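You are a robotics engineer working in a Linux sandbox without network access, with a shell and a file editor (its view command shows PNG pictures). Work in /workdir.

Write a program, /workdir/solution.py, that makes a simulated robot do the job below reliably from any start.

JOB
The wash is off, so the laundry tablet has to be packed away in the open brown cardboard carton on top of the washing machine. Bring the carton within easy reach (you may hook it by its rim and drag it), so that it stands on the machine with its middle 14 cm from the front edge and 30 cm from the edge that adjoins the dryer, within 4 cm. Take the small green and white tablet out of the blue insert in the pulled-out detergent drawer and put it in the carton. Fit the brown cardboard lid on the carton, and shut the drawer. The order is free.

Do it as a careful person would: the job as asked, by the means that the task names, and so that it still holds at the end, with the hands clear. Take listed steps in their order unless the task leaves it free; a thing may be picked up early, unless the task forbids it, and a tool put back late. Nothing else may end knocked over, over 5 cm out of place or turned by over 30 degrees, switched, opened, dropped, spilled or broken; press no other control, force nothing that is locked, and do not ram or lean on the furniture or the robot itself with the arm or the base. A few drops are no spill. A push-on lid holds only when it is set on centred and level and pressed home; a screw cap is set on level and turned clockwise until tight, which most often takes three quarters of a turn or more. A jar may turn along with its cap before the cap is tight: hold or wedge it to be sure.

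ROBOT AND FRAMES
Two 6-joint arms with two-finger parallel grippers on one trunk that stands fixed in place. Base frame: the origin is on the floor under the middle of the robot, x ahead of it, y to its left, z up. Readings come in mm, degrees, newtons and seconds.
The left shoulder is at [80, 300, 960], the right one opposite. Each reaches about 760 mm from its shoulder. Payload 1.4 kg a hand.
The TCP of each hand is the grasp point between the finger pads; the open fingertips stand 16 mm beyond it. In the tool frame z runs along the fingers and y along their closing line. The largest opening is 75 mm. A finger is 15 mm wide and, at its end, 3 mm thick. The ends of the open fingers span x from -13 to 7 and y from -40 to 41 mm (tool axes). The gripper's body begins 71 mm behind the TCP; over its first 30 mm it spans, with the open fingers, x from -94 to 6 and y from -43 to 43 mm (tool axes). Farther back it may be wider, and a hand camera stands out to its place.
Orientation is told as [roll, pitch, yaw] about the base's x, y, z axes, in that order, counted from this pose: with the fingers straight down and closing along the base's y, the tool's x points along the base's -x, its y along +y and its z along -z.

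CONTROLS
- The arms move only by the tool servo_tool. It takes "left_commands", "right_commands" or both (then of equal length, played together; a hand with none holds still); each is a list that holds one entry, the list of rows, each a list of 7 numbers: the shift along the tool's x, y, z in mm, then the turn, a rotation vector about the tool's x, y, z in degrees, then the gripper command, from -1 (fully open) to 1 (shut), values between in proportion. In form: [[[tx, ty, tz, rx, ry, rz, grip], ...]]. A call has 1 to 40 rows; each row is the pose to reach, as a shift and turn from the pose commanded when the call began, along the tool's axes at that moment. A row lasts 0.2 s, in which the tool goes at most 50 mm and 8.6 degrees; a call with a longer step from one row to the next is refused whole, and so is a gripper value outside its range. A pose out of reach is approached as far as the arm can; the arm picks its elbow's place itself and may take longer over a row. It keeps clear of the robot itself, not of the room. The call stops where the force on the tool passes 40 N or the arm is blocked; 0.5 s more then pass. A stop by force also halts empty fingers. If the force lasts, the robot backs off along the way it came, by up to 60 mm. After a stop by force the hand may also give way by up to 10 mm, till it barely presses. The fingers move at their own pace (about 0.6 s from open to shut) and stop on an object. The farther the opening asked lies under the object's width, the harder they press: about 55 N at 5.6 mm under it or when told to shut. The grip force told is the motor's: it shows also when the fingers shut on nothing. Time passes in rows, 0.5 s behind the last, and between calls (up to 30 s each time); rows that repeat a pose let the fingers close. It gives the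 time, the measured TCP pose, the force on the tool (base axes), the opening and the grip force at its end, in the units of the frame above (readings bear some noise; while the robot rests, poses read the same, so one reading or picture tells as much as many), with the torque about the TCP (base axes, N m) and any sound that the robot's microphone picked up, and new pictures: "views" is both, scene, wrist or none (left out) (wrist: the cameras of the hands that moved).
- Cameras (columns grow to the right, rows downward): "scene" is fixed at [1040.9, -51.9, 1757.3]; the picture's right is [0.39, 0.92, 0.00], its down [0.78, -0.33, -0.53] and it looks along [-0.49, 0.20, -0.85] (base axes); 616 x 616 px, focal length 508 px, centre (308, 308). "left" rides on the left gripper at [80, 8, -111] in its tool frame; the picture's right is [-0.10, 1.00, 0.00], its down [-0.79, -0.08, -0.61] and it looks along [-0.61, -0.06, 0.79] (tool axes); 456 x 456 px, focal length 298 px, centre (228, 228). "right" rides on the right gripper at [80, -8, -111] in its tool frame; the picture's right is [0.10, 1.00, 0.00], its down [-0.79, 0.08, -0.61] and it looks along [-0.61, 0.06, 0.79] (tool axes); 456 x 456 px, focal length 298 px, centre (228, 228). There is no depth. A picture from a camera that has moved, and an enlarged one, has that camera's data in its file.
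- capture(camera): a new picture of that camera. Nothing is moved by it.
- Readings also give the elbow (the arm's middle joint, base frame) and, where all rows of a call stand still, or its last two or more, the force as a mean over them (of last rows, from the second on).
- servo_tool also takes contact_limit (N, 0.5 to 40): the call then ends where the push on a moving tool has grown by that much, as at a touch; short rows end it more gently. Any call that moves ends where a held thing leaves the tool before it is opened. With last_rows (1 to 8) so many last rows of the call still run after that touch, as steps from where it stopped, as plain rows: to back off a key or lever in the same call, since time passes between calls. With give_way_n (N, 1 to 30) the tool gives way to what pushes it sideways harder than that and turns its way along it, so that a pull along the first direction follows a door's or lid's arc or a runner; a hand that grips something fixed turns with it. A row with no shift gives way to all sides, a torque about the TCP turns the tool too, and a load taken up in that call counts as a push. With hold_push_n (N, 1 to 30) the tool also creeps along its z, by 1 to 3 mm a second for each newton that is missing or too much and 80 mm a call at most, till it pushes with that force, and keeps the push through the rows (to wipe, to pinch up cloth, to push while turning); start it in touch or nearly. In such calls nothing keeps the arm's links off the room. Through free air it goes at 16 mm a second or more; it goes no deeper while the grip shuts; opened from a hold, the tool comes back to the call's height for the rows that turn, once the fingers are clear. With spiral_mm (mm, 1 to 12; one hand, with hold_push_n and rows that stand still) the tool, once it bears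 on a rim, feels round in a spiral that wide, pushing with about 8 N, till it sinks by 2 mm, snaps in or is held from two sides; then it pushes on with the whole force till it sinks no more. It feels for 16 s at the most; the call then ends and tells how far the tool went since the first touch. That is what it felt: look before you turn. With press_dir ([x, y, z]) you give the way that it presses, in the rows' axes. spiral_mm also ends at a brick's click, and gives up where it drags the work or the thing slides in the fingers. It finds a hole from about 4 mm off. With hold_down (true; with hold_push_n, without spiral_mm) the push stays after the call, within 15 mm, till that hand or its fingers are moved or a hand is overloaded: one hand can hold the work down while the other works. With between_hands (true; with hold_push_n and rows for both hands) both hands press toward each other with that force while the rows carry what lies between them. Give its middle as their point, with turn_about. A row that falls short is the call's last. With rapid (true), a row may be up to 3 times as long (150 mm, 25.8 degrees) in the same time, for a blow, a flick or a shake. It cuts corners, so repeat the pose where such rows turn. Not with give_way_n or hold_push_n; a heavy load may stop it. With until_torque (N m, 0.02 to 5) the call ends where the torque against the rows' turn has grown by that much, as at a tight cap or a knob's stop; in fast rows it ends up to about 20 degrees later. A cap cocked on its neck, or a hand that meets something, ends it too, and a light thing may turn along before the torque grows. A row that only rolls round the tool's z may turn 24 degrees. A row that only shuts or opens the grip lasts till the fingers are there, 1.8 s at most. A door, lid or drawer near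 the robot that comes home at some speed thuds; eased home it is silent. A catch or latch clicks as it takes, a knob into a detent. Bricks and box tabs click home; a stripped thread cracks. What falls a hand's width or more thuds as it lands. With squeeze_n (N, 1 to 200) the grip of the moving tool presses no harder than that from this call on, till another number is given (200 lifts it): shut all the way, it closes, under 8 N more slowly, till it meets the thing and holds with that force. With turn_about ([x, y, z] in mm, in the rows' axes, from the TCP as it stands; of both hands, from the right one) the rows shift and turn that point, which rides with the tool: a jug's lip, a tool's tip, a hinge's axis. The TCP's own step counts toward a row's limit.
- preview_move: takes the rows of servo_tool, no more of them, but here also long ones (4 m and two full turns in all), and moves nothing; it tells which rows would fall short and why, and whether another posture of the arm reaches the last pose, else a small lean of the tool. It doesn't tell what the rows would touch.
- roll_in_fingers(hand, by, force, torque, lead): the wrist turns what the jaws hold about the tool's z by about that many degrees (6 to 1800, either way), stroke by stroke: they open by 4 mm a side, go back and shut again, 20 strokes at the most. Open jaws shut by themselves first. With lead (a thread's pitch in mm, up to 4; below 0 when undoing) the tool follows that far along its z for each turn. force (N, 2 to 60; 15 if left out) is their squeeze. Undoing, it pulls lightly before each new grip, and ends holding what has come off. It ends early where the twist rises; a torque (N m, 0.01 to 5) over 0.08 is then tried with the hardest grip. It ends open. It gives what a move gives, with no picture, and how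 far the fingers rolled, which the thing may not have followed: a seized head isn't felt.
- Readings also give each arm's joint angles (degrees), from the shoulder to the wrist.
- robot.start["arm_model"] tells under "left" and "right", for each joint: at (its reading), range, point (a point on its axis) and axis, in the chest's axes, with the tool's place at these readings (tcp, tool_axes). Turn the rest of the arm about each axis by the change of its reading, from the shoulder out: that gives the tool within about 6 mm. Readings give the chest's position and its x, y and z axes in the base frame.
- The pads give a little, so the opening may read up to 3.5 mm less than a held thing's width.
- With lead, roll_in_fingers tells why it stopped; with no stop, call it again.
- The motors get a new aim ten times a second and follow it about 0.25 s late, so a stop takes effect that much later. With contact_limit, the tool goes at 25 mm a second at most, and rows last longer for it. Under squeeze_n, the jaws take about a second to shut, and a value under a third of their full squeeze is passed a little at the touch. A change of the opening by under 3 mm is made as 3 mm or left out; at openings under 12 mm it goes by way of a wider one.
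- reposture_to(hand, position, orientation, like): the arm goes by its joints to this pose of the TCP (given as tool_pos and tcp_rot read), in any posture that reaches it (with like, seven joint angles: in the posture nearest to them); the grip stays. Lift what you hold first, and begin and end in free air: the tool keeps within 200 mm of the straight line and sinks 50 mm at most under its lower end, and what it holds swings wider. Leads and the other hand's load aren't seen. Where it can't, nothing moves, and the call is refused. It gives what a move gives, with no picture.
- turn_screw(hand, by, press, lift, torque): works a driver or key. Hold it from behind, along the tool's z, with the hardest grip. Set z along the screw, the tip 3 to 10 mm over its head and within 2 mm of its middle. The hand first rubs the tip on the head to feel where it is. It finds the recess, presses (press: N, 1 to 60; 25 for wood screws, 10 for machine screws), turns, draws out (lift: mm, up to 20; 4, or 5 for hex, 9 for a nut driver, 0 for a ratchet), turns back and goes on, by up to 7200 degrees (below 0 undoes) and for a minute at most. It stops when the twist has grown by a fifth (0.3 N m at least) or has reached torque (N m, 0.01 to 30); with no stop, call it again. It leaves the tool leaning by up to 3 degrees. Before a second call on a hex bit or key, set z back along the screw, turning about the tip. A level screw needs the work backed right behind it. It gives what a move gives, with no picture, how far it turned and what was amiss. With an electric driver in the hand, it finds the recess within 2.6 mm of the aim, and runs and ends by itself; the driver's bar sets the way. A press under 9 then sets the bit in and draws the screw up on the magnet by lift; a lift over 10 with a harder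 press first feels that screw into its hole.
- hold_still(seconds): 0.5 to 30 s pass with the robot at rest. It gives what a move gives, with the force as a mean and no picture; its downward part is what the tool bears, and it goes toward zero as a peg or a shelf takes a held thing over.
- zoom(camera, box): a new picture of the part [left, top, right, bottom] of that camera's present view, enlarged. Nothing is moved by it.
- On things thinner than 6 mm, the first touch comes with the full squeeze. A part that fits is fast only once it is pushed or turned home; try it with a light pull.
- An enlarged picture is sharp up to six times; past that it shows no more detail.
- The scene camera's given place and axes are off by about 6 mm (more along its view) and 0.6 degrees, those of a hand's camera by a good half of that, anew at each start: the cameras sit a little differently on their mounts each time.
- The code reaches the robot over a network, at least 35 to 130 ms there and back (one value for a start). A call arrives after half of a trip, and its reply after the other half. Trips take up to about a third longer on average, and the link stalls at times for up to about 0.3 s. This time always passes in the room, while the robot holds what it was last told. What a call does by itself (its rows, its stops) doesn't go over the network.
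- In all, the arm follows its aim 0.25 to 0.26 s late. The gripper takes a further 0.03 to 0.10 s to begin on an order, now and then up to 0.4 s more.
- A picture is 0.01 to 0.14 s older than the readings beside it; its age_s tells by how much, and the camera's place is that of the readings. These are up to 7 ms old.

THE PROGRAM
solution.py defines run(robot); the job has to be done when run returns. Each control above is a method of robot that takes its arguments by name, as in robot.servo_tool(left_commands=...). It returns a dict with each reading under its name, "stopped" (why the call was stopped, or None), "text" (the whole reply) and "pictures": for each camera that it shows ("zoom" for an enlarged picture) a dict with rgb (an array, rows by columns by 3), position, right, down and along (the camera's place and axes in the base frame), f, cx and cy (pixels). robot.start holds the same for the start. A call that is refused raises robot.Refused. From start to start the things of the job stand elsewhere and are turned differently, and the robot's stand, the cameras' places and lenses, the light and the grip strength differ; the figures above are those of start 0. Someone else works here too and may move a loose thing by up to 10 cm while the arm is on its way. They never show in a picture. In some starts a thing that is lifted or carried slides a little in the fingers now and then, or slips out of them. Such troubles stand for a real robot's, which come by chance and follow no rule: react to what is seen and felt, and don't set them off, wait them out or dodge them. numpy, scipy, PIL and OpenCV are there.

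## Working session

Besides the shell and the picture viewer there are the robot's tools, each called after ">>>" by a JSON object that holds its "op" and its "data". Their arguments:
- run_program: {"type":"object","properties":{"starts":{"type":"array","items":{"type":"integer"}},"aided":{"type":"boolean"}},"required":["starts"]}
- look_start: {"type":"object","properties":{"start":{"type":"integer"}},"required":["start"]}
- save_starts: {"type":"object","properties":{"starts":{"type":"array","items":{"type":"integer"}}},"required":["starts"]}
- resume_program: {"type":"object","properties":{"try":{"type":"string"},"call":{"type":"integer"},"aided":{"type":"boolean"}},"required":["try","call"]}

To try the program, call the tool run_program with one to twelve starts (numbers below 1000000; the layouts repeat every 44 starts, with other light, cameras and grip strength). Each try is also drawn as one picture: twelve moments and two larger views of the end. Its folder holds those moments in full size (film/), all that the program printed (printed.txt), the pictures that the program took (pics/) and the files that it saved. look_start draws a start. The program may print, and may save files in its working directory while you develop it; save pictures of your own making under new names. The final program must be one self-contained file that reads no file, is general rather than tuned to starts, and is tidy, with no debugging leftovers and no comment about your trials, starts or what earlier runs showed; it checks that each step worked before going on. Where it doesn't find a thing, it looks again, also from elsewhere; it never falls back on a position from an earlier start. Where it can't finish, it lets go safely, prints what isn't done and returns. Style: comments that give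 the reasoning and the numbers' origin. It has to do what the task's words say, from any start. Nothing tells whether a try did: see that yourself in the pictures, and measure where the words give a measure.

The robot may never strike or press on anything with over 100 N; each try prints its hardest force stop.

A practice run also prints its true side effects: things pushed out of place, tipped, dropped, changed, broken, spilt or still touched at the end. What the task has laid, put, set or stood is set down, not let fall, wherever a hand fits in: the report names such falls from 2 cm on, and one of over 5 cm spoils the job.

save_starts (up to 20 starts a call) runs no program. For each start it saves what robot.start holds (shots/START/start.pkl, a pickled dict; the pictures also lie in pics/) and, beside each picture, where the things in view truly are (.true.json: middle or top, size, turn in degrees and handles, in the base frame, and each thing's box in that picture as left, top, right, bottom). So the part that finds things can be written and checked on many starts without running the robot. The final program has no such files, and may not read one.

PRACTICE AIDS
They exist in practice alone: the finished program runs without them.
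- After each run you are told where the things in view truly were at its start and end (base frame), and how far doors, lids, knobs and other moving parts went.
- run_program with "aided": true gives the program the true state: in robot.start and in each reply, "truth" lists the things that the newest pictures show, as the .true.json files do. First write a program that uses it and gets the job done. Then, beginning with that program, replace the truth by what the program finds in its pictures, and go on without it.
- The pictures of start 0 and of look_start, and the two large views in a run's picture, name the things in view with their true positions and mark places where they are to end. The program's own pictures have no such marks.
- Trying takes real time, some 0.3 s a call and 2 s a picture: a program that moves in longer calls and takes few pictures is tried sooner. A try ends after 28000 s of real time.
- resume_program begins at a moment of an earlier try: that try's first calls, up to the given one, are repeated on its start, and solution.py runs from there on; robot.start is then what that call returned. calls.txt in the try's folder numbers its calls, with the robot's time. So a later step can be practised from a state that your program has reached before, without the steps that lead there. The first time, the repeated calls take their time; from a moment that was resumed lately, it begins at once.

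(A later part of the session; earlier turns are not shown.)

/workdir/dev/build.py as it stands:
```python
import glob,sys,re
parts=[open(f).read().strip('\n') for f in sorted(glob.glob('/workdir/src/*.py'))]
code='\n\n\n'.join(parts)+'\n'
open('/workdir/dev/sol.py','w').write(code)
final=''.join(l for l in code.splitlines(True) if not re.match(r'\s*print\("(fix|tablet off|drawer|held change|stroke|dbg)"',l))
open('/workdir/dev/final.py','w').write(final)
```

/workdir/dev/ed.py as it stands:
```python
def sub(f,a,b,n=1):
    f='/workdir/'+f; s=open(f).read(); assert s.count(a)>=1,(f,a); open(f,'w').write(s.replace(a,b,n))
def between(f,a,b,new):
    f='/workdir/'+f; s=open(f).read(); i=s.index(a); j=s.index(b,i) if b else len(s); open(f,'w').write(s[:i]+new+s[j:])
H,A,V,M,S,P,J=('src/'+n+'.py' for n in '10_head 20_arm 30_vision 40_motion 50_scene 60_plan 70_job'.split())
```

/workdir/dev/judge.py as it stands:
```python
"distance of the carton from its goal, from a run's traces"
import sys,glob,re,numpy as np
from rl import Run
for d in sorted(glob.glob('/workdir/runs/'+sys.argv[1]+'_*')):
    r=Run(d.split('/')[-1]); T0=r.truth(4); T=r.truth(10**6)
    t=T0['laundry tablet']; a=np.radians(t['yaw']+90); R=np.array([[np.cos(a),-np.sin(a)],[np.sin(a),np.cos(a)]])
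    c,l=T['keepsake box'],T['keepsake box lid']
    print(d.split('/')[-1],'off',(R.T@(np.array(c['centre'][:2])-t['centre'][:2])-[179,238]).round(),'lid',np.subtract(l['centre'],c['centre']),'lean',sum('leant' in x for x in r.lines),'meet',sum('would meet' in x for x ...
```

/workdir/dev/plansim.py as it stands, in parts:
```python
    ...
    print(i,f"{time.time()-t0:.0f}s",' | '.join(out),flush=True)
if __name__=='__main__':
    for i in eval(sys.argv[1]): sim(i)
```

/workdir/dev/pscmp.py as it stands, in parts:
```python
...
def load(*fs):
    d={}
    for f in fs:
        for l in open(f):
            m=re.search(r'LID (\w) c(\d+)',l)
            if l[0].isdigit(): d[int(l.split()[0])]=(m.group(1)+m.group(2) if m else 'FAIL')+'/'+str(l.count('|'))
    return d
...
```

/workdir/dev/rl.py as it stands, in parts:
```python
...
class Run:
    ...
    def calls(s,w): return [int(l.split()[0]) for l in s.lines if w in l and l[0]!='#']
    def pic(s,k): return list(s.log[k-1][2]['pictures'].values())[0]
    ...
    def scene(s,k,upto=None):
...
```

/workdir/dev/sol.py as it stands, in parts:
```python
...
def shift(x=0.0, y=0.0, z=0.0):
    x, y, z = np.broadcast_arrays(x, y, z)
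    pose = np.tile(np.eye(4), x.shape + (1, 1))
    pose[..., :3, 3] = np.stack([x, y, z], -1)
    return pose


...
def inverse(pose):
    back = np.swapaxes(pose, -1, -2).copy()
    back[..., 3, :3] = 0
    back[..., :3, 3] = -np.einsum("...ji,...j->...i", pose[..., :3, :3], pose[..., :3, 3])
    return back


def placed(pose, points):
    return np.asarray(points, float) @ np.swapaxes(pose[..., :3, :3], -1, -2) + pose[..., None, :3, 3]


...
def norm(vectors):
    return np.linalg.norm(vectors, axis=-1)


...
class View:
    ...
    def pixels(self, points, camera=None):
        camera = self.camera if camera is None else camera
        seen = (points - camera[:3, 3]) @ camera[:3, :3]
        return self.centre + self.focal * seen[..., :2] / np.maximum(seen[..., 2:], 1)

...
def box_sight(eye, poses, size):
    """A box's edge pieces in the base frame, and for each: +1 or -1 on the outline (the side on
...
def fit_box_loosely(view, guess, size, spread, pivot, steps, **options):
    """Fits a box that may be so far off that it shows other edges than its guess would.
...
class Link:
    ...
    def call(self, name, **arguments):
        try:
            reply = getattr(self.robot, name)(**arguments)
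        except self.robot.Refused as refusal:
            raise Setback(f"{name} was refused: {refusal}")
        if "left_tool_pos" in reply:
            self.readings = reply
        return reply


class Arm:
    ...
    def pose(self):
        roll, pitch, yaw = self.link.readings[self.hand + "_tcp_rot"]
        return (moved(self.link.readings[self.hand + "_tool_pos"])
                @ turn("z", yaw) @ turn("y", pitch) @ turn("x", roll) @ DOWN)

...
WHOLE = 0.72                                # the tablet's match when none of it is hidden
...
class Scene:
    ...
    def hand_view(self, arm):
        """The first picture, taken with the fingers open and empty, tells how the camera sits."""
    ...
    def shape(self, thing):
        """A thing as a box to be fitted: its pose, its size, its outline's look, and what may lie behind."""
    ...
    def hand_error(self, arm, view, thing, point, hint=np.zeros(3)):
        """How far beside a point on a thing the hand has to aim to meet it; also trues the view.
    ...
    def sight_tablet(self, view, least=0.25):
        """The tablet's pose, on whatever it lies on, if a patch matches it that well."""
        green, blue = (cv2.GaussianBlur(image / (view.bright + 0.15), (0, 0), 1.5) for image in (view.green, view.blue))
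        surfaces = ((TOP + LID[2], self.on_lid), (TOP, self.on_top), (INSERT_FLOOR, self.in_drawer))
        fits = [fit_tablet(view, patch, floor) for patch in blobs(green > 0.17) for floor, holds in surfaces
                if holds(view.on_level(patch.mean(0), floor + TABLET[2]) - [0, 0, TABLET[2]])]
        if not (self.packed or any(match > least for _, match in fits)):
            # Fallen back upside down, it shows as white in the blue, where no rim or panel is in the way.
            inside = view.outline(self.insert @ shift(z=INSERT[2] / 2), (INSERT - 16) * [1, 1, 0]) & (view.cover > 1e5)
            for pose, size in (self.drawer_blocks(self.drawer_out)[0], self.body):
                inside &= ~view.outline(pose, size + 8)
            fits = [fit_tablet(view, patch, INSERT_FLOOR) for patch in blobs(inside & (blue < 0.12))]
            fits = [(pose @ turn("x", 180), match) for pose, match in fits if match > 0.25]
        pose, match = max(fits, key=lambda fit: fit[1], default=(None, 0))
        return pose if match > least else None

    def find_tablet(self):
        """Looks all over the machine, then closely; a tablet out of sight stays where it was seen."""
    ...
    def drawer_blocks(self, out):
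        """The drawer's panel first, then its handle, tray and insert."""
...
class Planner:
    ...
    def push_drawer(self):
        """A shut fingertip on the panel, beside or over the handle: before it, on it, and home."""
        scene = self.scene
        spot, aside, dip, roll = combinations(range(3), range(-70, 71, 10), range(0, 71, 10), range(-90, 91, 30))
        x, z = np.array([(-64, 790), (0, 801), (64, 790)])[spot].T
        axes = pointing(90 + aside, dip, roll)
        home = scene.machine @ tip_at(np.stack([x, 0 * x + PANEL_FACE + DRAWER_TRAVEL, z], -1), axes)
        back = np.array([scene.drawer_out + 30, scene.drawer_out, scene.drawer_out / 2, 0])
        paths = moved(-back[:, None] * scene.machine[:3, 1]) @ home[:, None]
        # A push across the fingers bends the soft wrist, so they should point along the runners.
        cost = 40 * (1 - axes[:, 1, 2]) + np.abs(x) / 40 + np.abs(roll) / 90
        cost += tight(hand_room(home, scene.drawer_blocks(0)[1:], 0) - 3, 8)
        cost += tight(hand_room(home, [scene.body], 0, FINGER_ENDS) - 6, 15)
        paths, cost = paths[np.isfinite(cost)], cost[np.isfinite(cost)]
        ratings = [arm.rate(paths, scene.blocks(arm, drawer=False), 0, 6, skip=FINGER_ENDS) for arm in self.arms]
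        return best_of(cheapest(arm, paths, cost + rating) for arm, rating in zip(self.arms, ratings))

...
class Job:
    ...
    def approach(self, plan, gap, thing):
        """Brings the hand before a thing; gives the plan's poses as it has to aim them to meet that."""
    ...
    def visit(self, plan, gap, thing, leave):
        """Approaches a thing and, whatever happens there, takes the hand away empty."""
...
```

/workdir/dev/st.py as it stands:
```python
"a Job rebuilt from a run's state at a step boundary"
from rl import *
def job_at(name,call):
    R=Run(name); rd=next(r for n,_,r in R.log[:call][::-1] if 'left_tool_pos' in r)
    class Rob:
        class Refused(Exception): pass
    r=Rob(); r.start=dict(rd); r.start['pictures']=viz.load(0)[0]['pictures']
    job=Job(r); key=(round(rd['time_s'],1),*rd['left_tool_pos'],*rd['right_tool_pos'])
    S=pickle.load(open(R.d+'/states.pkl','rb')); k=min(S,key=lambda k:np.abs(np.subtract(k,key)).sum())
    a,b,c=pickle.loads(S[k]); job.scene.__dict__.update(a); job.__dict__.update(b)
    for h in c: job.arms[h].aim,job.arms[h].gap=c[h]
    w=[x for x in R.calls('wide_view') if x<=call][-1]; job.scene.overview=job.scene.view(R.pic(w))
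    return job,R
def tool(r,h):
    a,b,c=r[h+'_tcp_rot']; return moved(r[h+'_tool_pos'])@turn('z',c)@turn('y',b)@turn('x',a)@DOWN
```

```bash
cd /workdir/dev; python3 judge.py 044; cd ../runs; grep -v "^fix\|^dbg" 044_start234/notes.txt | cut -c1-200; grep -n "drawer" 044_start234/trace.txt | cut -c1-260 | tail -42
```

```text
044_start234 off [14. 10.] lid [ 0. -1. 38.] lean 0 meet 0 thud 1
044_start244 off [18.  7.] lid [ 1.  0. 38.] lean 0 meet 0 thud 1
044_start269 off [-1.  5.] lid [ 0. -2. 38.] lean 0 meet 0 thud 0
044_start278 off [ -4. -14.] lid [ 1. -1. 38.] lean 0 meet 0 thud 0
044_start285 off [-9.  7.] lid [-1. -1. 38.] lean 0 meet 0 thud 0
044_start291 off [  3. -10.] lid [-2. -1. 38.] lean 0 meet 0 thud 0
044_start293 off [-21.   2.] lid [ 1.  2. 38.] lean 0 meet 0 thud 0
044_start313 off [13.  7.] lid [-1. -1. 38.] lean 0 meet 0 thud 0
044_start322 off [15.  5.] lid [ 0. -1. 38.] lean 0 meet 0 thud 0
044_start323 off [-6. -5.] lid [ 0. -1. 38.] lean 0 meet 0 thud 1
044_start357 off [16.  9.] lid [-1.  0. 38.] lean 0 meet 0 thud 0
044_start366 off [11.  6.] lid [-1.  0. 38.] lean 0 meet 0 thud 1
[12] C(259,287,-23) L(21,232,-64) carton[-1.3, -3.1, 0.0, -0.0] lid[1.0, -1.1, 0.5, -0.1] tablet[-0.2, 0.2, 0.0, 1.0] -> slide_lid right c17 dip52 to (-20,170,-64) 0s
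[31] C(258,288,-23) L(-18,169,-70) carton[-1.2, -3.1, 0.0, 0.0] lid[0.6, -0.2, 0.5, 0.3] tablet[-4.7, 3.4, 0.0, -65.0] -> pack_tablet right c19 dip52 0s
tablet off None False
Setback: the fingers missed
[49] C(258,288,-23) L(-18,169,-70) carton[-1.2, -3.1, 0.0, -0.0] lid[0.7, -0.2, 0.5, 0.4] tablet[-3.2, 1.8, -0.0, -4.0] -> pack_tablet right c22 dip52 0s
tablet off None False
[80] C(258,287,-23) L(-18,169,-70) carton[-1.2, -2.1, 0.0, 0.0] lid[0.5, -0.2, 0.5, 0.3] -> shut_drawer left c2 dip10 0s
drawer 23.8 [-2.  -0.1  1.2]
[101] C(259,287,-23) L(-15,183,-68) carton[-1.3, -2.2, 0.0, -0.0] lid[1.6, -0.2, 0.5, -0.5] -> slide_lid right c21 dip52 to (-10,144,-68) 2s
[120] C(259,287,-23) L(-8,139,-70) carton[-1.2, -2.2, 0.0, 0.0] lid[0.6, 0.1, 0.5, 0.1] -> drag_carton right c2 dip51 to (190,229,-38) 2s
[144] C(190,231,-39) L(-8,139,-70) carton[-1.3, -1.6, 0.0, 0.4] lid[0.6, 0.1, 0.5, 0.2] -> put_lid_on left c3 dip3 3s
held change [-4.7  3.1 -1.5  3.4  0.4  0.4]
[202] C(200,243,-37) L(228,224,-37) carton[0.7, -0.6, 0.0, 0.1] lid[1.3, -0.6, -1.4, 0.1] -> shut_drawer left c1 dip10 0s
drawer -4.4 [-22.5  13.6  11. ]
[220] C(200,243,-37) L(228,224,-37) carton[0.9, -0.4, 0.0, 0.1] lid[1.4, -0.6, -1.5, 0.1] -> nudge_lid right c1 dip12 0s
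stroke 42 [-12.  -1.  47.]
[236] C(195,247,-37) L(193,249,-37) carton[0.3, -1.2, 0.0, 0.3] lid[2.2, -0.6, 0.1, 0.3] -> press_lid right c5 dip52 0s
[249] C(193,248,-37) L(192,249,-37) carton[0.3, -0.9, 0.0, 0.3] lid[1.6, -0.2, -0.3, 0.3] -> None  0s
Done.
92:81 shut_drawer.visit.approach.grip.play l x1 t110.3 [328.9, 397.0, 1169.5] [0.1, -44.7, 20.1] F[-1.2, -1.2, -2.5] gap 0.0 42.2  
93:82 shut_drawer.visit.approach.travel.play l x26 t116.2 [505.2, 131.7, 806.5] [-79.7, -0.2, 35.2] F[-2.1, 1.6, 3.4] gap 0.0 41.5  
94:83 shut_drawer.visit.approach.settle.glide.play l x1 t116.9 [504.8, 130.7, 804.0] [-79.9, -0.1, 35.2] F[-1.7, 1.2, 2.4] gap 0.0 41.8  
95:84 shut_drawer.visit.approach.hand_view 
96:# fix drawer 0.8 [ 13. -10.  23.]
97:85 shut_drawer.reach.glide.play l x4 t118.5 [511.9, 119.0, 816.9] [-80.0, 0.7, 34.8] F[-1.5, -0.2, -3.6] gap 0.0 42.2  
98:86 shut_drawer.reach.settle.glide.play l x1 t119.3 [516.4, 118.9, 825.0] [-80.0, 0.4, 34.7] F[0.5, -0.3, -4.2] gap 0.0 42.1  
99:87 shut_drawer.glide.play l x20 t123.9 [644.2, -3.1, 838.1] [-80.8, -0.9, 34.8] F[-12.1, 5.3, 3.8] gap 0.0 42.0   lid ([729.0, -75.0, 862.0], 155.0, 0) drawer ([640.0, -10.0, 763.0], None, None) insert ([653.0, -25.0, 766.0], -135.0, 0)
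100:88 shut_drawer.glide.play l x3 t125.0 [644.9, -3.1, 838.4] [-81.2, -0.7, 33.0] F[-12.8, 8.8, 4.8] gap 0.0 42.0   lid ([730.0, -75.0, 862.0], 155.0, 0) drawer ([643.0, -12.0, 763.0], None, None) insert ([656.0, -27.0, 766.0], -135.0, 0)
101:89 shut_drawer.glide.play l x2 t126.0 [645.1, -3.1, 837.5] [-81.2, -0.6, 32.3] F[-24.6, 14.2, 10.2] gap 0.0 42.2   drawer ([644.0, -13.0, 763.0], None, None) insert ([657.0, -28.0, 766.0], -135.0, 0)
102:90 shut_drawer.glide.play l x2 t127.0 [645.0, -3.3, 837.6] [-81.3, -0.6, 32.3] F[-15.6, 13.6, 8.5] gap 0.0 41.6   insert ([657.0, -29.0, 766.0], -135.0, 0)
103:91 shut_drawer.glide.play l x2 t128.0 [644.9, -3.8, 837.2] [-81.4, -0.8, 32.3] F[-23.2, 17.4, 11.1] gap 0.0 42.1  
104:92 shut_drawer.glide.play l x2 t128.9 [644.7, -4.1, 837.3] [-81.8, 0.4, 32.6] F[-17.0, 17.4, 8.3] gap 0.0 42.0   drawer ([644.0, -14.0, 763.0], None, None)
105:93 shut_drawer.glide.play l x2 t129.9 [644.8, -4.6, 837.1] [-82.2, 0.6, 32.8] F[-20.4, 20.1, 10.8] gap 0.0 41.7   drawer ([645.0, -14.0, 763.0], None, None)
106:94 shut_drawer.glide.play l x2 t130.9 [639.1, -7.2, 844.8] [-83.6, 0.3, 30.1] F[-2.0, -0.1, 1.2] gap 0.0 0.1 stopped in row 2 (left hand): the force on the tool passed its limit at 40 N (the readings are from after the stop); the commanded pose is now the 
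107:# drawer 23.8 [-2.  -0.1  1.2]
108:95 shut_drawer.glide.play l x3 t132.1 [645.1, 2.6, 834.0] [-80.8, -0.9, 37.3] F[5.3, -2.0, -0.8] gap 0.0 0.1  ['stops so far: 1, the hardest at 40 N'] lid ([732.0, -82.0, 862.0], 157.0, 0)
109:96 shut_drawer.visit.glide.play l x3 t133.2 [611.1, 30.8, 825.0] [-79.3, -0.4, 37.8] F[4.7, -2.5, -2.8] gap 0.0 0.0  ['stops so far: 1, the hardest at 40 N'] drawer ([644.0, -14.0, 763.0], None, None)
174:155 put_lid_on.take.reach.glide.play l x6 t215.7 [620.9, 3.2, 862.7] [-88.5, -0.6, 50.4] F[-4.9, 3.5, 3.0] gap 61.8 0.0  ['stops so far: 1, the hardest at 40 N'] drawer ([645.0, -14.0, 763.0], None, None) insert ([658.0, -29.0, 766.0], -135.0, 0)
177:158 put_lid_on.take.reach.settle.glide.play l x1 t218.1 [622.3, 1.1, 862.2] [-88.1, -0.2, 51.1] F[-0.9, 2.8, 1.8] gap 61.6 0.1  ['stops so far: 1, the hardest at 40 N'] drawer ([646.0, -15.0, 763.0], None, None) insert ([659.0, -30.0, 766.0], -135.0, 0)
182:162 put_lid_on.take.grip.play l x1 t222.2 [618.1, -6.6, 862.3] [-87.5, 0.8, 50.1] F[0.6, -0.1, 2.0] gap 61.6 0.1  ['stops so far: 1, the hardest at 40 N'] lid ([696.0, -56.0, 862.0], 155.0, 0) drawer ([647.0, -16.0, 763.0], None, None) insert ([660.0, -31.
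191:170 put_lid_on.take.reach.glide.play l x2 t230.1 [623.8, 11.7, 857.0] [-86.3, 0.4, 50.5] F[-4.4, 2.4, 3.9] gap 61.8 0.0  ['stops so far: 1, the hardest at 40 N'] drawer ([649.0, -18.0, 763.0], None, None) insert ([662.0, -34.0, 766.0], -135.0, 0)
192:171 put_lid_on.take.reach.settle.glide.play l x1 t230.9 [625.1, 9.3, 856.9] [-86.4, -0.2, 50.9] F[-7.5, 4.2, 4.9] gap 62.0 0.1  ['stops so far: 1, the hardest at 40 N'] drawer ([650.0, -20.0, 763.0], None, None) insert ([663.0, -35.0, 766.0], -135.0, 0)
193:172 put_lid_on.take.reach.settle.glide.play l x1 t231.7 [626.1, 6.6, 857.7] [-87.1, -0.5, 50.7] F[-4.2, 2.9, 4.4] gap 62.0 0.0  ['stops so far: 1, the hardest at 40 N'] drawer ([652.0, -21.0, 763.0], None, None) insert ([665.0, -37.0, 766.0], -135.0, 0)
226:# [202] C(200,243,-37) L(228,224,-37) carton[0.7, -0.6, 0.0, 0.1] lid[1.3, -0.6, -1.4, 0.1] -> shut_drawer left c1 dip10 0s
227:203 shut_drawer.visit.approach.grip.play l x1 t278.7 [323.1, 377.3, 1177.7] [1.8, -44.8, 21.3] F[0.3, -1.4, -0.2] gap 0.0 14.5  ['stops so far: 1, the hardest at 40 N']
228:204 shut_drawer.visit.approach.travel.play l x23 t283.9 [581.3, 54.6, 804.0] [1.0, -79.0, -42.9] F[-0.9, 0.3, 4.8] gap 0.0 14.9  ['stops so far: 1, the hardest at 40 N']
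229:205 shut_drawer.visit.approach.settle.glide.play l x2 t284.9 [575.9, 50.5, 803.3] [0.8, -79.5, -45.5] F[0.0, -1.4, 1.8] gap 0.0 15.3  ['stops so far: 1, the hardest at 40 N']
230:206 shut_drawer.visit.approach.settle.glide.play l x1 t285.7 [576.5, 53.0, 803.2] [0.9, -80.3, -46.1] F[0.7, -1.0, 3.3] gap 0.0 14.5  ['stops so far: 1, the hardest at 40 N']
231:207 shut_drawer.visit.approach.hand_view 
232:# fix drawer 0.78 [ -2.  10. -11.]
233:208 shut_drawer.reach.glide.play l x2 t286.9 [573.2, 64.2, 794.5] [-1.5, -79.8, -43.6] F[-1.6, 0.3, 3.8] gap 0.0 15.1  ['stops so far: 1, the hardest at 40 N']
234:209 shut_drawer.glide.play l x9 t289.3 [627.3, 18.0, 791.8] [2.0, -80.2, -47.1] F[-6.8, 4.0, 4.1] gap 0.0 15.0  ['stops so far: 1, the hardest at 40 N'] drawer ([674.0, -43.0, 763.0], None, None) insert ([687.0, -59.0, 766.0], -135.0, 0)
235:210 shut_drawer.glide.play l x2 t290.2 [630.2, 14.4, 791.9] [2.4, -80.2, -47.2] F[-5.1, 3.6, 3.4] gap 0.0 15.1  ['stops so far: 1, the hardest at 40 N'] drawer ([677.0, -47.0, 763.0], None, None) insert ([690.0, -62.0, 766.0], -135.0, 0)
236:211 shut_drawer.glide.play l x2 t291.2 [634.1, 9.9, 791.9] [0.0, -80.2, -44.5] F[-5.6, 2.8, 3.8] gap 0.0 15.0  ['stops so far: 1, the hardest at 40 N'] drawer ([681.0, -51.0, 763.0], None, None) insert ([694.0, -66.0, 766.0], -135.0, 0)
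237:212 shut_drawer.glide.play l x2 t292.2 [637.7, 5.8, 792.2] [0.4, -80.1, -44.6] F[-6.2, 5.1, 2.5] gap 0.0 15.1  ['stops so far: 1, the hardest at 40 N'] drawer ([685.0, -55.0, 763.0], None, None) insert ([698.0, -70.0, 766.0], -135.0, 0)
238:213 shut_drawer.glide.play l x2 t293.1 [642.4, 0.9, 792.1] [-0.1, -80.0, -44.4] F[-6.0, 3.6, 3.1] gap 0.0 15.0  ['stops so far: 1, the hardest at 40 N'] drawer ([690.0, -59.0, 763.0], None, None) insert ([703.0, -75.0, 766.0], -135.0, 0)
239:214 shut_drawer.glide.play l x2 t294.1 [645.0, -1.9, 791.9] [0.2, -80.0, -44.7] F[-9.0, 7.2, 5.8] gap 0.0 14.9  ['stops so far: 1, the hardest at 40 N'] drawer ([693.0, -62.0, 763.0], None, None) insert ([706.0, -77.0, 766.0], -135.0, 0)
240:215 shut_drawer.glide.play l x2 t295.1 [647.1, -4.4, 791.5] [-1.5, -79.7, -43.5] F[-22.5, 13.6, 11.0] gap 0.0 15.4  ['heard: thud', 'stops so far: 1, the hardest at 40 N'] drawer ([695.0, -64.0, 763.0], None, None) insert ([708.0, -80.0, 766.0], -135.0, 0)
241:# drawer -4.4 [-22.5  13.6  11. ]
242:216 shut_drawer.glide.play l x3 t296.3 [638.8, 4.3, 781.3] [-1.1, -79.5, -43.7] F[4.7, -2.1, -2.2] gap 0.0 15.0  ['stops so far: 1, the hardest at 40 N']
243:217 shut_drawer.visit.glide.play l x3 t297.4 [603.4, 35.3, 774.2] [-4.3, -78.4, -40.3] F[4.8, -3.0, -3.7] gap 0.0 15.4  ['stops so far: 1, the hardest at 40 N']
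```

```bash
cd /workdir/runs; grep -n "drawer" 044_start366/trace.txt | cut -c1-260 | tail -36
```

```text
72:65 shut_drawer.visit.approach.grip.play l x1 t86.3 [329.6, 396.8, 1170.5] [0.0, -44.9, 20.0] F[-1.2, 0.4, -1.5] gap 0.0 41.3  
73:66 shut_drawer.visit.approach.travel.play l x26 t92.1 [505.6, 126.9, 806.7] [-79.7, -0.2, 34.8] F[-1.0, 0.6, 3.7] gap 0.0 41.1  
74:67 shut_drawer.visit.approach.settle.glide.play l x1 t92.9 [503.2, 122.6, 803.6] [-80.2, 0.1, 34.4] F[-1.3, 1.0, 4.9] gap 0.0 41.2  
75:68 shut_drawer.visit.approach.hand_view 
76:# fix drawer 0.84 [ 6. -8. 21.]
77:69 shut_drawer.reach.glide.play l x3 t94.3 [507.1, 114.7, 817.8] [-80.2, 0.1, 34.2] F[0.2, 1.2, -3.6] gap 0.0 41.4  
78:70 shut_drawer.reach.settle.glide.play l x1 t95.0 [509.4, 114.2, 822.2] [-80.0, 0.3, 34.7] F[-0.7, -0.2, -4.2] gap 0.0 41.1  
79:71 shut_drawer.glide.play l x20 t99.6 [636.4, -10.5, 835.0] [-80.2, -0.3, 34.7] F[-11.2, 4.7, 4.5] gap 0.0 41.1   lid ([723.0, -71.0, 862.0], 153.0, 0) drawer ([643.0, -12.0, 763.0], None, None) insert ([656.0, -27.0, 766.0], -135.0, 0)
80:72 shut_drawer.glide.play l x2 t100.6 [637.4, -10.3, 834.6] [-81.1, -0.4, 33.0] F[-15.6, 8.6, 6.2] gap 0.0 41.7   lid ([724.0, -71.0, 862.0], 153.0, 0) drawer ([645.0, -14.0, 763.0], None, None) insert ([659.0, -29.0, 766.0], -135.0, 0)
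81:73 shut_drawer.glide.play l x2 t101.5 [637.5, -10.4, 834.2] [-81.5, -0.3, 32.1] F[-19.9, 12.6, 9.3] gap 0.0 41.6   drawer ([646.0, -15.0, 763.0], None, None) insert ([660.0, -31.0, 766.0], -135.0, 0)
82:74 shut_drawer.glide.play l x2 t102.5 [637.5, -10.7, 834.2] [-81.5, -0.3, 32.1] F[-17.7, 13.0, 7.2] gap 0.0 41.5  
83:75 shut_drawer.glide.play l x2 t103.5 [637.3, -11.1, 833.8] [-81.6, -0.2, 32.0] F[-23.8, 17.2, 9.5] gap 0.0 41.4   drawer ([646.0, -16.0, 763.0], None, None) insert ([661.0, -31.0, 766.0], -135.0, 0)
84:76 shut_drawer.glide.play l x2 t104.4 [637.1, -11.4, 833.8] [-81.5, 0.2, 32.1] F[-17.5, 18.3, 8.0] gap 0.0 41.7  
85:77 shut_drawer.glide.play l x2 t105.4 [637.0, -12.0, 833.5] [-81.5, 0.2, 32.1] F[-19.6, 19.6, 10.2] gap 0.0 41.4  
86:78 shut_drawer.glide.play l x2 t106.3 [636.9, -12.2, 833.3] [-81.6, 0.2, 32.2] F[-16.2, 19.6, 7.6] gap 0.0 41.2  
87:79 shut_drawer.glide.play l x2 t107.5 [631.0, -15.1, 842.6] [-83.2, 0.1, 29.6] F[-1.3, 0.2, 2.7] gap 0.0 0.4 stopped in row 2 (left hand): the force on the tool passed its limit at 40 N (the readings are from after the stop); the commanded pose is now the m
88:# drawer 22.4 [-1.3  0.2  2.7]
89:80 shut_drawer.glide.play l x3 t108.7 [638.4, -5.5, 833.5] [-80.5, -1.0, 36.8] F[3.0, -0.4, -0.9] gap 0.0 0.0  ['stops so far: 1, the hardest at 40 N']
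90:81 shut_drawer.visit.glide.play l x4 t110.0 [604.6, 21.6, 824.7] [-78.9, -0.6, 37.3] F[5.0, -3.5, -2.3] gap 0.0 0.0  ['stops so far: 1, the hardest at 40 N'] drawer ([646.0, -16.0, 763.0], None, None) insert ([660.0, -31.0, 766.0], -135.0, 0)
96:# [86] C(254,287,-23) L(-14,177,-71) carton[-1.9, -6.6, 0.0, -0.5] lid[-1.1, -9.8, 0.5, -0.5] -> shut_drawer left c1 dip10 0s
97:87 shut_drawer.visit.approach.grip.play l x1 t117.3 [326.4, 377.8, 1175.9] [1.9, -44.3, 21.2] F[0.1, -1.0, -3.4] gap 0.0 0.0  ['stops so far: 1, the hardest at 40 N']
98:88 shut_drawer.visit.approach.travel.play l x23 t122.5 [574.5, 55.5, 802.1] [1.4, -78.7, -43.6] F[1.0, 0.5, 2.0] gap 0.0 0.0  ['stops so far: 1, the hardest at 40 N']
99:89 shut_drawer.visit.approach.settle.glide.play l x2 t123.5 [569.1, 50.2, 803.4] [-0.2, -79.6, -45.2] F[1.7, 0.0, 2.7] gap 0.0 0.1  ['stops so far: 1, the hardest at 40 N']
100:90 shut_drawer.visit.approach.settle.glide.play l x1 t124.3 [568.2, 51.7, 803.7] [0.2, -79.9, -45.5] F[0.8, -0.4, 1.2] gap 0.0 0.0  ['stops so far: 1, the hardest at 40 N']
101:91 shut_drawer.visit.approach.hand_view 
102:# fix drawer 0.99 [  0.  10. -11.]
103:92 shut_drawer.reach.glide.play l x3 t125.7 [567.9, 64.2, 792.6] [-0.7, -80.1, -44.9] F[-0.9, 0.1, 2.6] gap 0.0 0.1  ['stops so far: 1, the hardest at 40 N']
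104:93 shut_drawer.glide.play l x10 t128.2 [626.9, 9.9, 792.5] [2.0, -80.4, -48.1] F[-5.6, 3.9, 3.5] gap 0.0 0.4  ['stops so far: 1, the hardest at 40 N'] drawer ([678.0, -47.0, 763.0], None, None) insert ([692.0, -62.0, 766.0], -135.0, 0)
105:94 shut_drawer.glide.play l x2 t129.2 [630.9, 5.3, 792.6] [3.0, -80.4, -48.4] F[-5.7, 3.3, 2.4] gap 0.0 0.1  ['stops so far: 1, the hardest at 40 N'] drawer ([682.0, -52.0, 763.0], None, None) insert ([696.0, -67.0, 766.0], -135.0, 0)
106:95 shut_drawer.glide.play l x2 t130.2 [634.8, 1.1, 792.6] [1.1, -80.4, -46.3] F[-5.4, 4.0, 4.3] gap 0.0 0.4  ['stops so far: 1, the hardest at 40 N'] drawer ([686.0, -56.0, 763.0], None, None) insert ([700.0, -71.0, 766.0], -135.0, 0)
107:96 shut_drawer.glide.play l x2 t131.1 [639.1, -3.9, 792.8] [-1.0, -79.9, -44.0] F[-5.5, 4.4, 3.2] gap 0.0 0.1  ['stops so far: 1, the hardest at 40 N'] drawer ([691.0, -60.0, 763.0], None, None) insert ([705.0, -75.0, 766.0], -135.0, 0)
108:97 shut_drawer.glide.play l x2 t132.1 [641.8, -6.5, 792.3] [-0.7, -80.1, -44.5] F[-17.4, 10.6, 8.3] gap 0.0 0.3  ['stops so far: 1, the hardest at 40 N'] drawer ([693.0, -63.0, 763.0], None, None) insert ([707.0, -78.0, 766.0], -135.0, 0)
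109:98 shut_drawer.glide.play l x1 t132.9 [643.5, -7.8, 792.3] [-1.3, -80.0, -44.2] F[-17.4, 10.9, 7.5] gap 0.0 0.0  ['heard: thud', 'stops so far: 1, the hardest at 40 N'] drawer ([695.0, -64.0, 763.0], None, None) insert ([709.0, -79.0, 766.0], -135.0, 0)
110:# drawer 2.1 [-17.4  10.9   7.5]
111:99 shut_drawer.glide.play l x2 t133.8 [634.7, 0.3, 781.3] [-0.8, -79.4, -44.9] F[2.8, -1.8, -1.5] gap 0.0 0.1  ['stops so far: 1, the hardest at 40 N']
112:100 shut_drawer.visit.glide.play l x4 t135.2 [599.3, 30.3, 776.0] [-2.8, -78.6, -42.8] F[5.9, -3.1, -6.4] gap 0.0 0.0  ['stops so far: 1, the hardest at 40 N']
```

```bash
cd /workdir/dev; cat > t48.py <<'EOF'
"replay drawer hand views"
from st import *
import sol,glob,os,sys,re
out=[]
sol.print=lambda *a: out.append(a)
def case(name,c0):
    j,R=job_at(name,c0); sc=j.scene
    k=[x for x in R.calls('shut_drawer.visit.approach.hand_view') if x>c0][0]; h=R.log[k-1][1]['camera']
    j.link.readings=next(r for n,_,r in R.log[:k][::-1] if 'left_tool_pos' in r); j.link.robot.capture=lambda camera: R.log[k-1][2]
    return j,j.arms[h],R.pic(k),k
def draw(im,v,pose,size,col):
    ends,side,cr=box_sight(v.eye,pose,size)
    for e,s,c in zip(v.pixels(ends),side,cr):
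        if s or c: cv2.line(im,tuple(e[0].round().astype(int)),tuple(e[1].round().astype(int)),col,1)
if __name__=='__main__':
    ims=[]
    for a in sys.argv[1:]:
        name,c0=a.split(':'); name=name.replace('_','_start'); j,arm,p,k=case(name,int(c0)); sc=j.scene
        v=sc.hand_view(arm); im=np.ascontiguousarray(p['rgb'][...,::-1]); pose,size,_,_=sc.shape('drawer')
        draw(im,v,pose,size,(0,0,255)); sc.hand_error(arm,v,'drawer',(arm.pose@shift(z=45))[:3,3]); draw(im,v,pose,size,(0,255,0))
        cv2.putText(im,f"{a} {out[-1][2:]}",(4,16),0,.45,(0,255,255),1); ims.append(im)
    while len(ims)%3: ims.append(0*ims[0])
    cv2.imwrite('m.png',np.vstack([np.hstack(ims[i:i+3]) for i in range(0,len(ims),3)]))
EOF
python3 t48.py 044_234:80 044_366:64 044_278:62 044_234:202 044_322:61 044_323:58; for d in ../runs/04[0-4]_*; do echo -n "$(basename $d | sed s/start//) "; grep -A1 "> shut_drawer" $d/notes.txt | grep -o "> shut_drawer.*dip[0-9]*\|fix.*" | sed 's/> shut_drawer//; s/fix drawer//' | tr -s ' \n' ' '; echo; done
```

```text
040_205  right c12 dip0 0.89 [-7. 2. 11.] 
040_206  right c6 dip30 0.89 [-9. -2. 5.] 
040_207  right c5 dip20 0.76 [-4. -3. 3.] 
040_210  right c3 dip20 0.82 [-9. 2. 5.] 
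040_214  right c6 dip30 0.79 [-1. -2. 2.] 
040_215  right c6 dip30 0.91 [-2. -1. -2.] 
040_216  right c6 dip30 0.87 [-9. -3. 6.] 
040_217  right c6 dip30 0.98 [-3. -0. -4.] 
041_205  right c12 dip0 0.9 [-7. 2. 12.] 
041_218  right c5 dip20 0.81 [-9. 2. -1.] 
041_219  right c5 dip20 0.96 [-6. -0. 6.] 
041_220  right c6 dip30 0.89 [-5. -4. 2.] 
041_221  right c5 dip20 0.73 [-2. 2. -4.] 
041_222  right c7 dip30 0.9 [-0. -1. 2.] 
041_223  right c6 dip30 0.88 [ 8. -3. 0.] 
041_224  right c6 dip30 0.83 [ 2. -2. 2.] 
041_225  left c3 dip10 0.89 [-8. -2. 9.] 
041_226  right c6 dip30 0.96 [-4. -1. -3.] 
041_241  right c12 dip0 0.88 [ 9. 2. -3.] 
041_247  right c12 dip0 0.79 [-3. -9. 2.] 
042_227  right c5 dip20 0.74 [-8. -2. 2.] 
042_228  right c5 dip20 0.8 [-14. -5. 13.] 
042_229  right c3 dip10 0.8 [1. 2. 0.] 
042_230  right c5 dip20 0.92 [-2. 0. -1.] 
042_231  right c5 dip20 0.75 [-4. 0. 3.] 
042_232  right c6 dip30 0.88 [-3. -4. -2.] 
042_233  right c6 dip30 0.96 [-3. -5. 7.] 
042_234  left c2 dip10 0.73 [-9. 5. -9.] 
042_235  left c2 dip10 0.77 [-11. 5. 11.] 
042_236  right c6 dip30 0.89 [-0. 4. -2.] 
042_237  right c6 dip30 0.74 [-9. -3. -9.] 
042_238  right c2 dip10 0.78 [-10. -5. 13.] 
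043_234 
043_235  left c2 dip10 0.84 [-14. 1. 12.] 
043_239  right c2 dip10 0.92 [-1. -4. -3.] 
043_240  right c3 dip20 0.85 [-9. -0. 8.] 
043_242  right c2 dip10 0.75 [ -2. 1. -11.] 
043_243  right c3 dip20 0.79 [-8. -1. 6.] 
043_244  right c4 dip10 0.71 [-2. 3. 9.] 
043_245  right c5 dip20 0.84 [ 3. -1. -6.] 
043_246  right c8 dip20 0.96 [-1. -1. -6.] 
043_269  left c2 dip10 0.84 [-4. 1. 6.] 
043_278 
043_279  left c2 dip10 0.65 [-12. 5. 12.] 
044_234  left c2 dip10 0.8 [ 13. -10. 23.] left c1 dip10 0.78 [ -2. 10. -11.] 
044_244  right c4 dip10 0.78 [-20. -23. 7.] 
044_269  left c2 dip10 0.86 [-5. 1. 7.] 
044_278  left c2 dip10 0.72 [-6. 4. -7.] 
044_285  right c12 dip0 0.83 [ 8. 6. -1.] 
044_291  right c11 dip10 0.84 [ 2. -6. 3.] 
044_293  right c12 dip0 0.84 [-9. 3. 11.] 
044_313  left c2 dip10 0.83 [-5. 3. 9.] 
044_322  left c2 dip10 0.7 [-17. -3. 0.] 
044_323  left c2 dip10 0.72 [-12. 3. 11.] 
044_357  left c2 dip10 0.87 [-1. 3. 7.] 
044_366  left c2 dip10 0.84 [ 6. -8. 21.] left c1 dip10 0.99 [ 0. 10. -11.] 
```

View /workdir/dev/m.png

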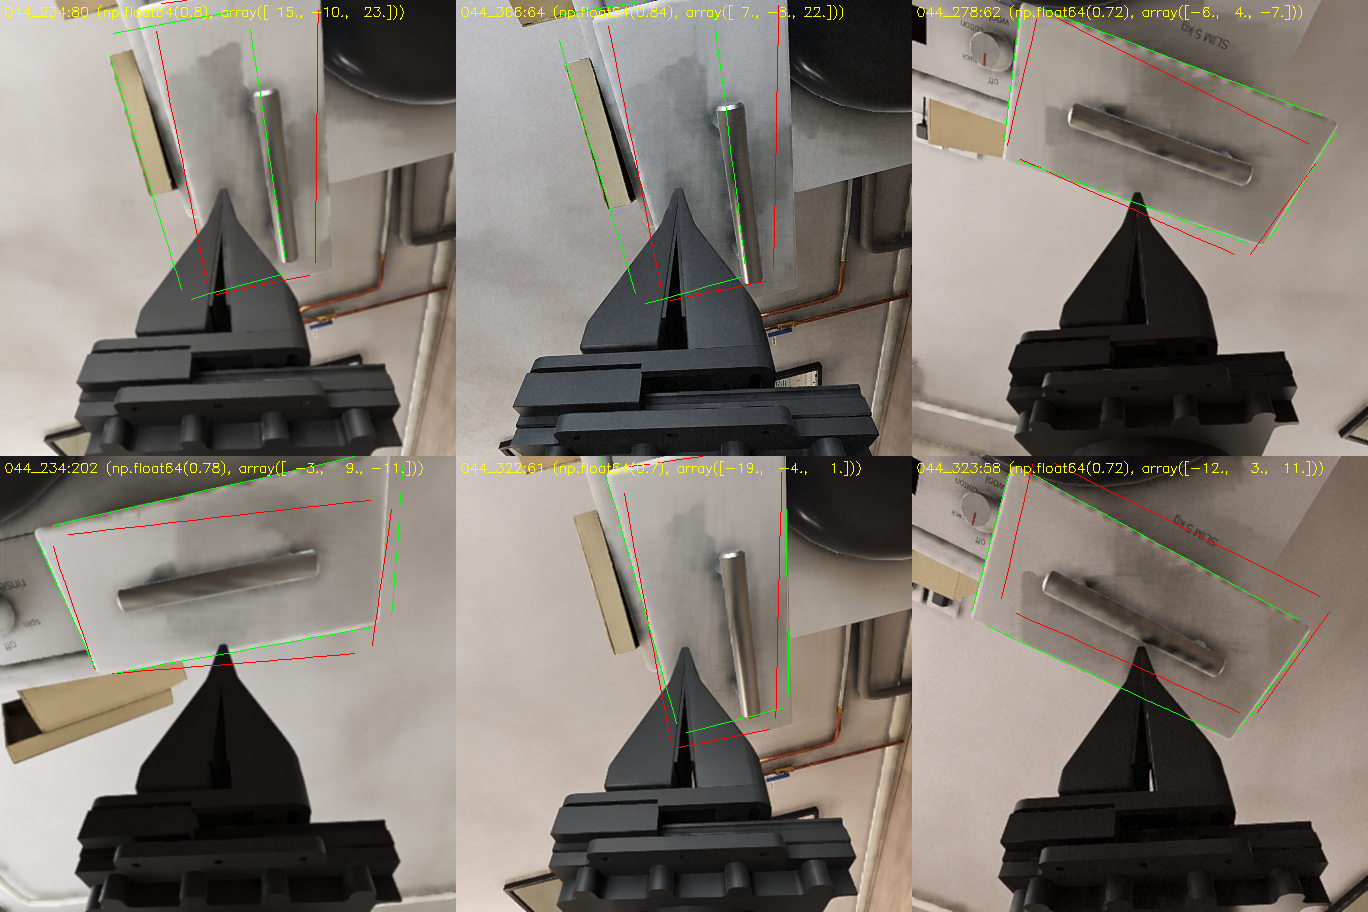

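```bash
cd /workdir/dev; python3 - <<'EOF'
import json,glob
for f in glob.glob('/workdir/shots/0/pics/*scene.true.json'):
    for t in json.load(open(f)):
        if 'drawer' in t['name'] or 'insert' in t['name']: print(t)
EOF
grep -n "PANEL\|DRAWER_TRAVEL" ../src/10_head.py; cat > t49.py <<'EOF'
from t48 import *
C=[]
for d in sorted(glob.glob('/workdir/runs/04[0-9]_*')):
    name=os.path.basename(d)
    if not os.path.exists(d+'/states.pkl'): continue
    for c0 in [int(m) for m in re.findall(r'^\[(\d+)\].*-> shut_drawer',open(d+'/notes.txt').read(),re.M)]:
        j,arm,p,k=case(name,c0); sc=j.scene; v=sc.hand_view(arm)
        C.append((name[:4]+name[9:],v,p['rgb'],arm.pose,sc.drawer_blocks(sc.drawer_out)[0]))
pickle.dump(C,open('drawer_cases.pkl','wb')); print(len(C))
EOF
OMP_NUM_THREADS=1 python3 t49.py
```

```text
46:PANEL_FACE, PANEL_TOP, PANEL_HALF = -83.0, 819.0, 85.0      # the open drawer's front
47:DRAWER_TRAVEL = 170.0
56Traceback (most recent call last):
  File "<stdin>", line 4, in <module>
TypeError: string indices must be integers, not 'str'
```

```bash
cd /workdir/dev; grep -o '"name": "washing machine detergent drawer".\{0,500\}' <(python3 -c "import json;print(json.dumps(json.load(open('/workdir/shots/0/pics/000_scene.true.json'))))"); cat > t50.py <<'EOF'
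from t48 import *
C=pickle.load(open('drawer_cases.pkl','rb'))
a,b=int(sys.argv[1]),int(sys.argv[2]); ims=[]
def fit(v,tool,pose,size,look,**k):
    pivot=placed(inverse(pose)@tool,[[0,0,-HAND_LENGTH/2]])[0]
    steps=11*np.array([(0,0),(1,0),(-1,0),(0,1),(0,-1)])@v.camera[:3,:2].T
    seen,s=fit_box_loosely(v,pose,size,ARM_SPREAD,pivot,steps,look=look,**k); p=(tool@shift(z=45))[:3,3]
    return seen@inverse(pose),s,(placed(seen@inverse(pose),[p])[0]-p)@pose[:3,:3]
for n,v,rgb,tool,(pose,size) in C[a:b]:
    H=pose@shift(0,-6.5-26,-4.5); hs=np.array([86,9,9.])
    e1,s1,f1=fit(v,tool,pose,size,BRIGHT_EDGE); e2,s2,f2=fit(v,tool,H,hs,-np.array(BRIGHT_EDGE),creases=False)
    im=np.ascontiguousarray(rgb[...,::-1]); draw(im,v,e1@pose,size,(0,255,0)); draw(im,v,e1@H,hs,(0,255,0)); draw(im,v,e2@H,hs,(0,0,255)); draw(im,v,e2@pose,size,(0,0,255))
    cv2.putText(im,f"{n} {s1:.2f} {f1.round()} | {s2:.2f} {f2.round()}",(4,300),0,.45,(0,255,255),1); ims.append(im[:310])
while len(ims)%3: ims.append(0*ims[0])
cv2.imwrite('m.png',np.vstack([np.hstack(ims[i:i+3]) for i in range(0,len(ims),3)]))
EOF
OMP_NUM_THREADS=1 python3 t50.py 38 50
```

```text
"name": "washing machine detergent drawer", "centre": [404.0, -83.0, 763.0], "handles": [[405.0, -167.0, 775.0]], "moves": "slides", "axis": [0.0, -1.0, 0.0], "now": 170.0, "shut_open": [0.0, 170.0], "box": [137, 276, 243, 364]}, {"name": "detergent insert", "centre": [404.0, -58.0, 766.0], "size": [110.0, 110.0, 50.0], "yaw": 0.0, "tilt": 0, "foot_top_z": [741.0, 791.0], "box": [161, 284, 223, 345]}, {"name": "washing machine programme dial", "centre": [582.0, 19.0, 779.0], "handles": [[582.0, 16.0, 779.0]], "moves": "turns", "axis": [
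```

View /workdir/dev/m.png

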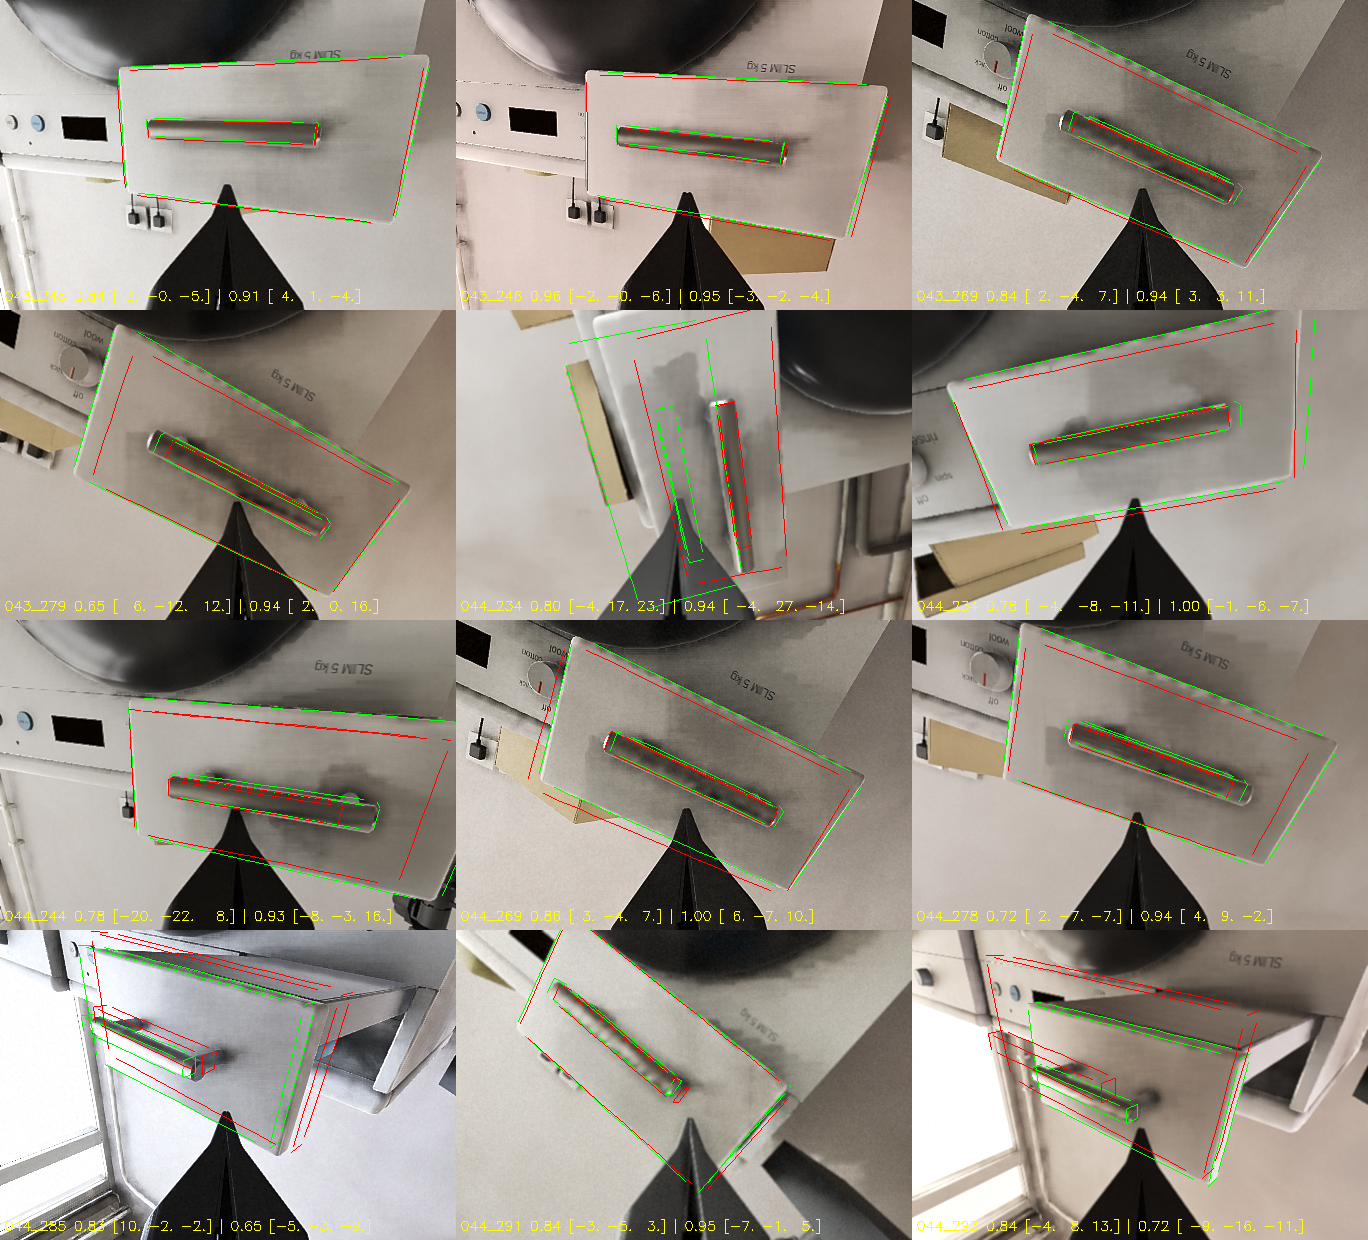

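```bash
cd /workdir/dev; cat > e1.py <<'EOF'
from ed import *
sub(P,'''        cost = 40 * (1 - axes[:, 1, 2]) + np.abs(x) / 40 + np.abs(roll) / 90
''','''        cost = 40 * (1 - axes[:, 1, 2]) + np.abs(x) / 40
        cost += (roll / 35) ** 2            # from above the hand its camera sees the whole panel
''')
sub(S,'''        return pose if match > least else None

    def find_tablet''','''        if match <= least:
            return None
        # One that is partly hidden and hasn't moved is better known from before.
        stayed = match < WHOLE and self.tablet is not None and norm(pose[:3, 3] - self.tablet[:3, 3]) < 12
        return self.tablet if stayed else pose

    def find_tablet''')
EOF
python3 e1.py; python3 build.py; python3 t46.py '044_*'; cd ../runs; for s in 244 269 278 313 291 293; do echo == $s; grep -B3 -A1 "slipped" 044_start$s/notes.txt | grep -v "^dbg" | sed 's/carton\[.*->/->/' | cut -c1-160; done
```

```text
19
d18 r90 slip 0.03 fw -0.4 44:357r | d25 r90 slip 0.04 fw -0.4 44:269r | d25 r90 slip 0.02 fw -0.9 44:323r | d26 r90 slip 0.04 fw -0.4 44:313r | d27 r-90 slip 0.02 fw 1.0 44:323r | d36 r-92 slip 0.02 fw -1.0 44:357r | 
20 2 0.03 0
25 2 0.03 0
30 0  0
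35 1 0.02 0
40 0  0
45 9 0.09 0
50 0  0
55 0  0
60 0  0
65 0  0
70 1 0.09 0
75 3 0.04 0
== 244
drawer -11.1 [ -8.4 -18.2   9.8]
[86] C(165,241,-32) L(-51,396,-90) -> slide_lid left c1 dip78 to (-67,400,-90) 2s
fix lid 0.97 [  6. -10.   1.]
Setback: the finger has slipped on the lid
[102] C(165,241,-32) L(-8,432,-90) -> slide_lid left c2 dip78 to (-67,430,-90) 2s
== 269
[12] C(274,484,-6) L(0,401,-50) -> slide_lid right c31 dip31 to (-40,190,-50) 0s
fix lid 0.98 [2. 5. 1.]
Setback: the finger has slipped on the lid
[30] C(274,484,-6) L(-27,218,-63) -> slide_lid right c22 dip52 to (-20,170,-63) 0s
fix lid 1.0 [2. 4. 2.]
Setback: the finger has slipped on the lid
[48] C(274,484,-6) L(-12,188,-71) -> drag_carton right c6 dip27 to (190,229,24) 0s
== 278
[12] C(254,289,-23) L(16,232,-64) -> slide_lid right c17 dip52 to (-20,170,-64) 0s
fix lid 1.0 [-2.  1. -0.]
Setback: the finger has slipped on the lid
[31] C(254,289,-23) L(-11,187,-73) -> pack_tablet right c23 dip52 0s
== 313
[12] C(276,485,-6) L(-0,401,-50) -> slide_lid right c31 dip31 to (-40,190,-50) 0s
fix lid 1.0 [2. 7. 1.]
Setback: the finger has slipped on the lid
[30] C(275,485,-6) L(-26,219,-66) -> slide_lid right c22 dip52 to (-20,170,-66) 0s
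== 291
fix lid 1.0 [ 2. -4. -2.]
[190] C(268,227,-62) L(268,227,-62) -> slide_lid left c20 dip40 to (179,238,-62) 0s
fix lid 1.0 [ 3. -5.  0.]
Setback: the finger has slipped on the lid
[204] C(184,229,-63) L(184,233,-62) -> None  0s
== 293
fix lid 1.0 [ 0. 12.  6.]
[203] C(143,243,-34) L(146,239,-35) -> slide_lid left c1 dip78 to (179,238,-34) 0s
fix lid 1.0 [2. 7. 3.]
Setback: the finger has slipped on the lid
[218] C(157,241,-33) L(161,237,-33) -> None  0s
```

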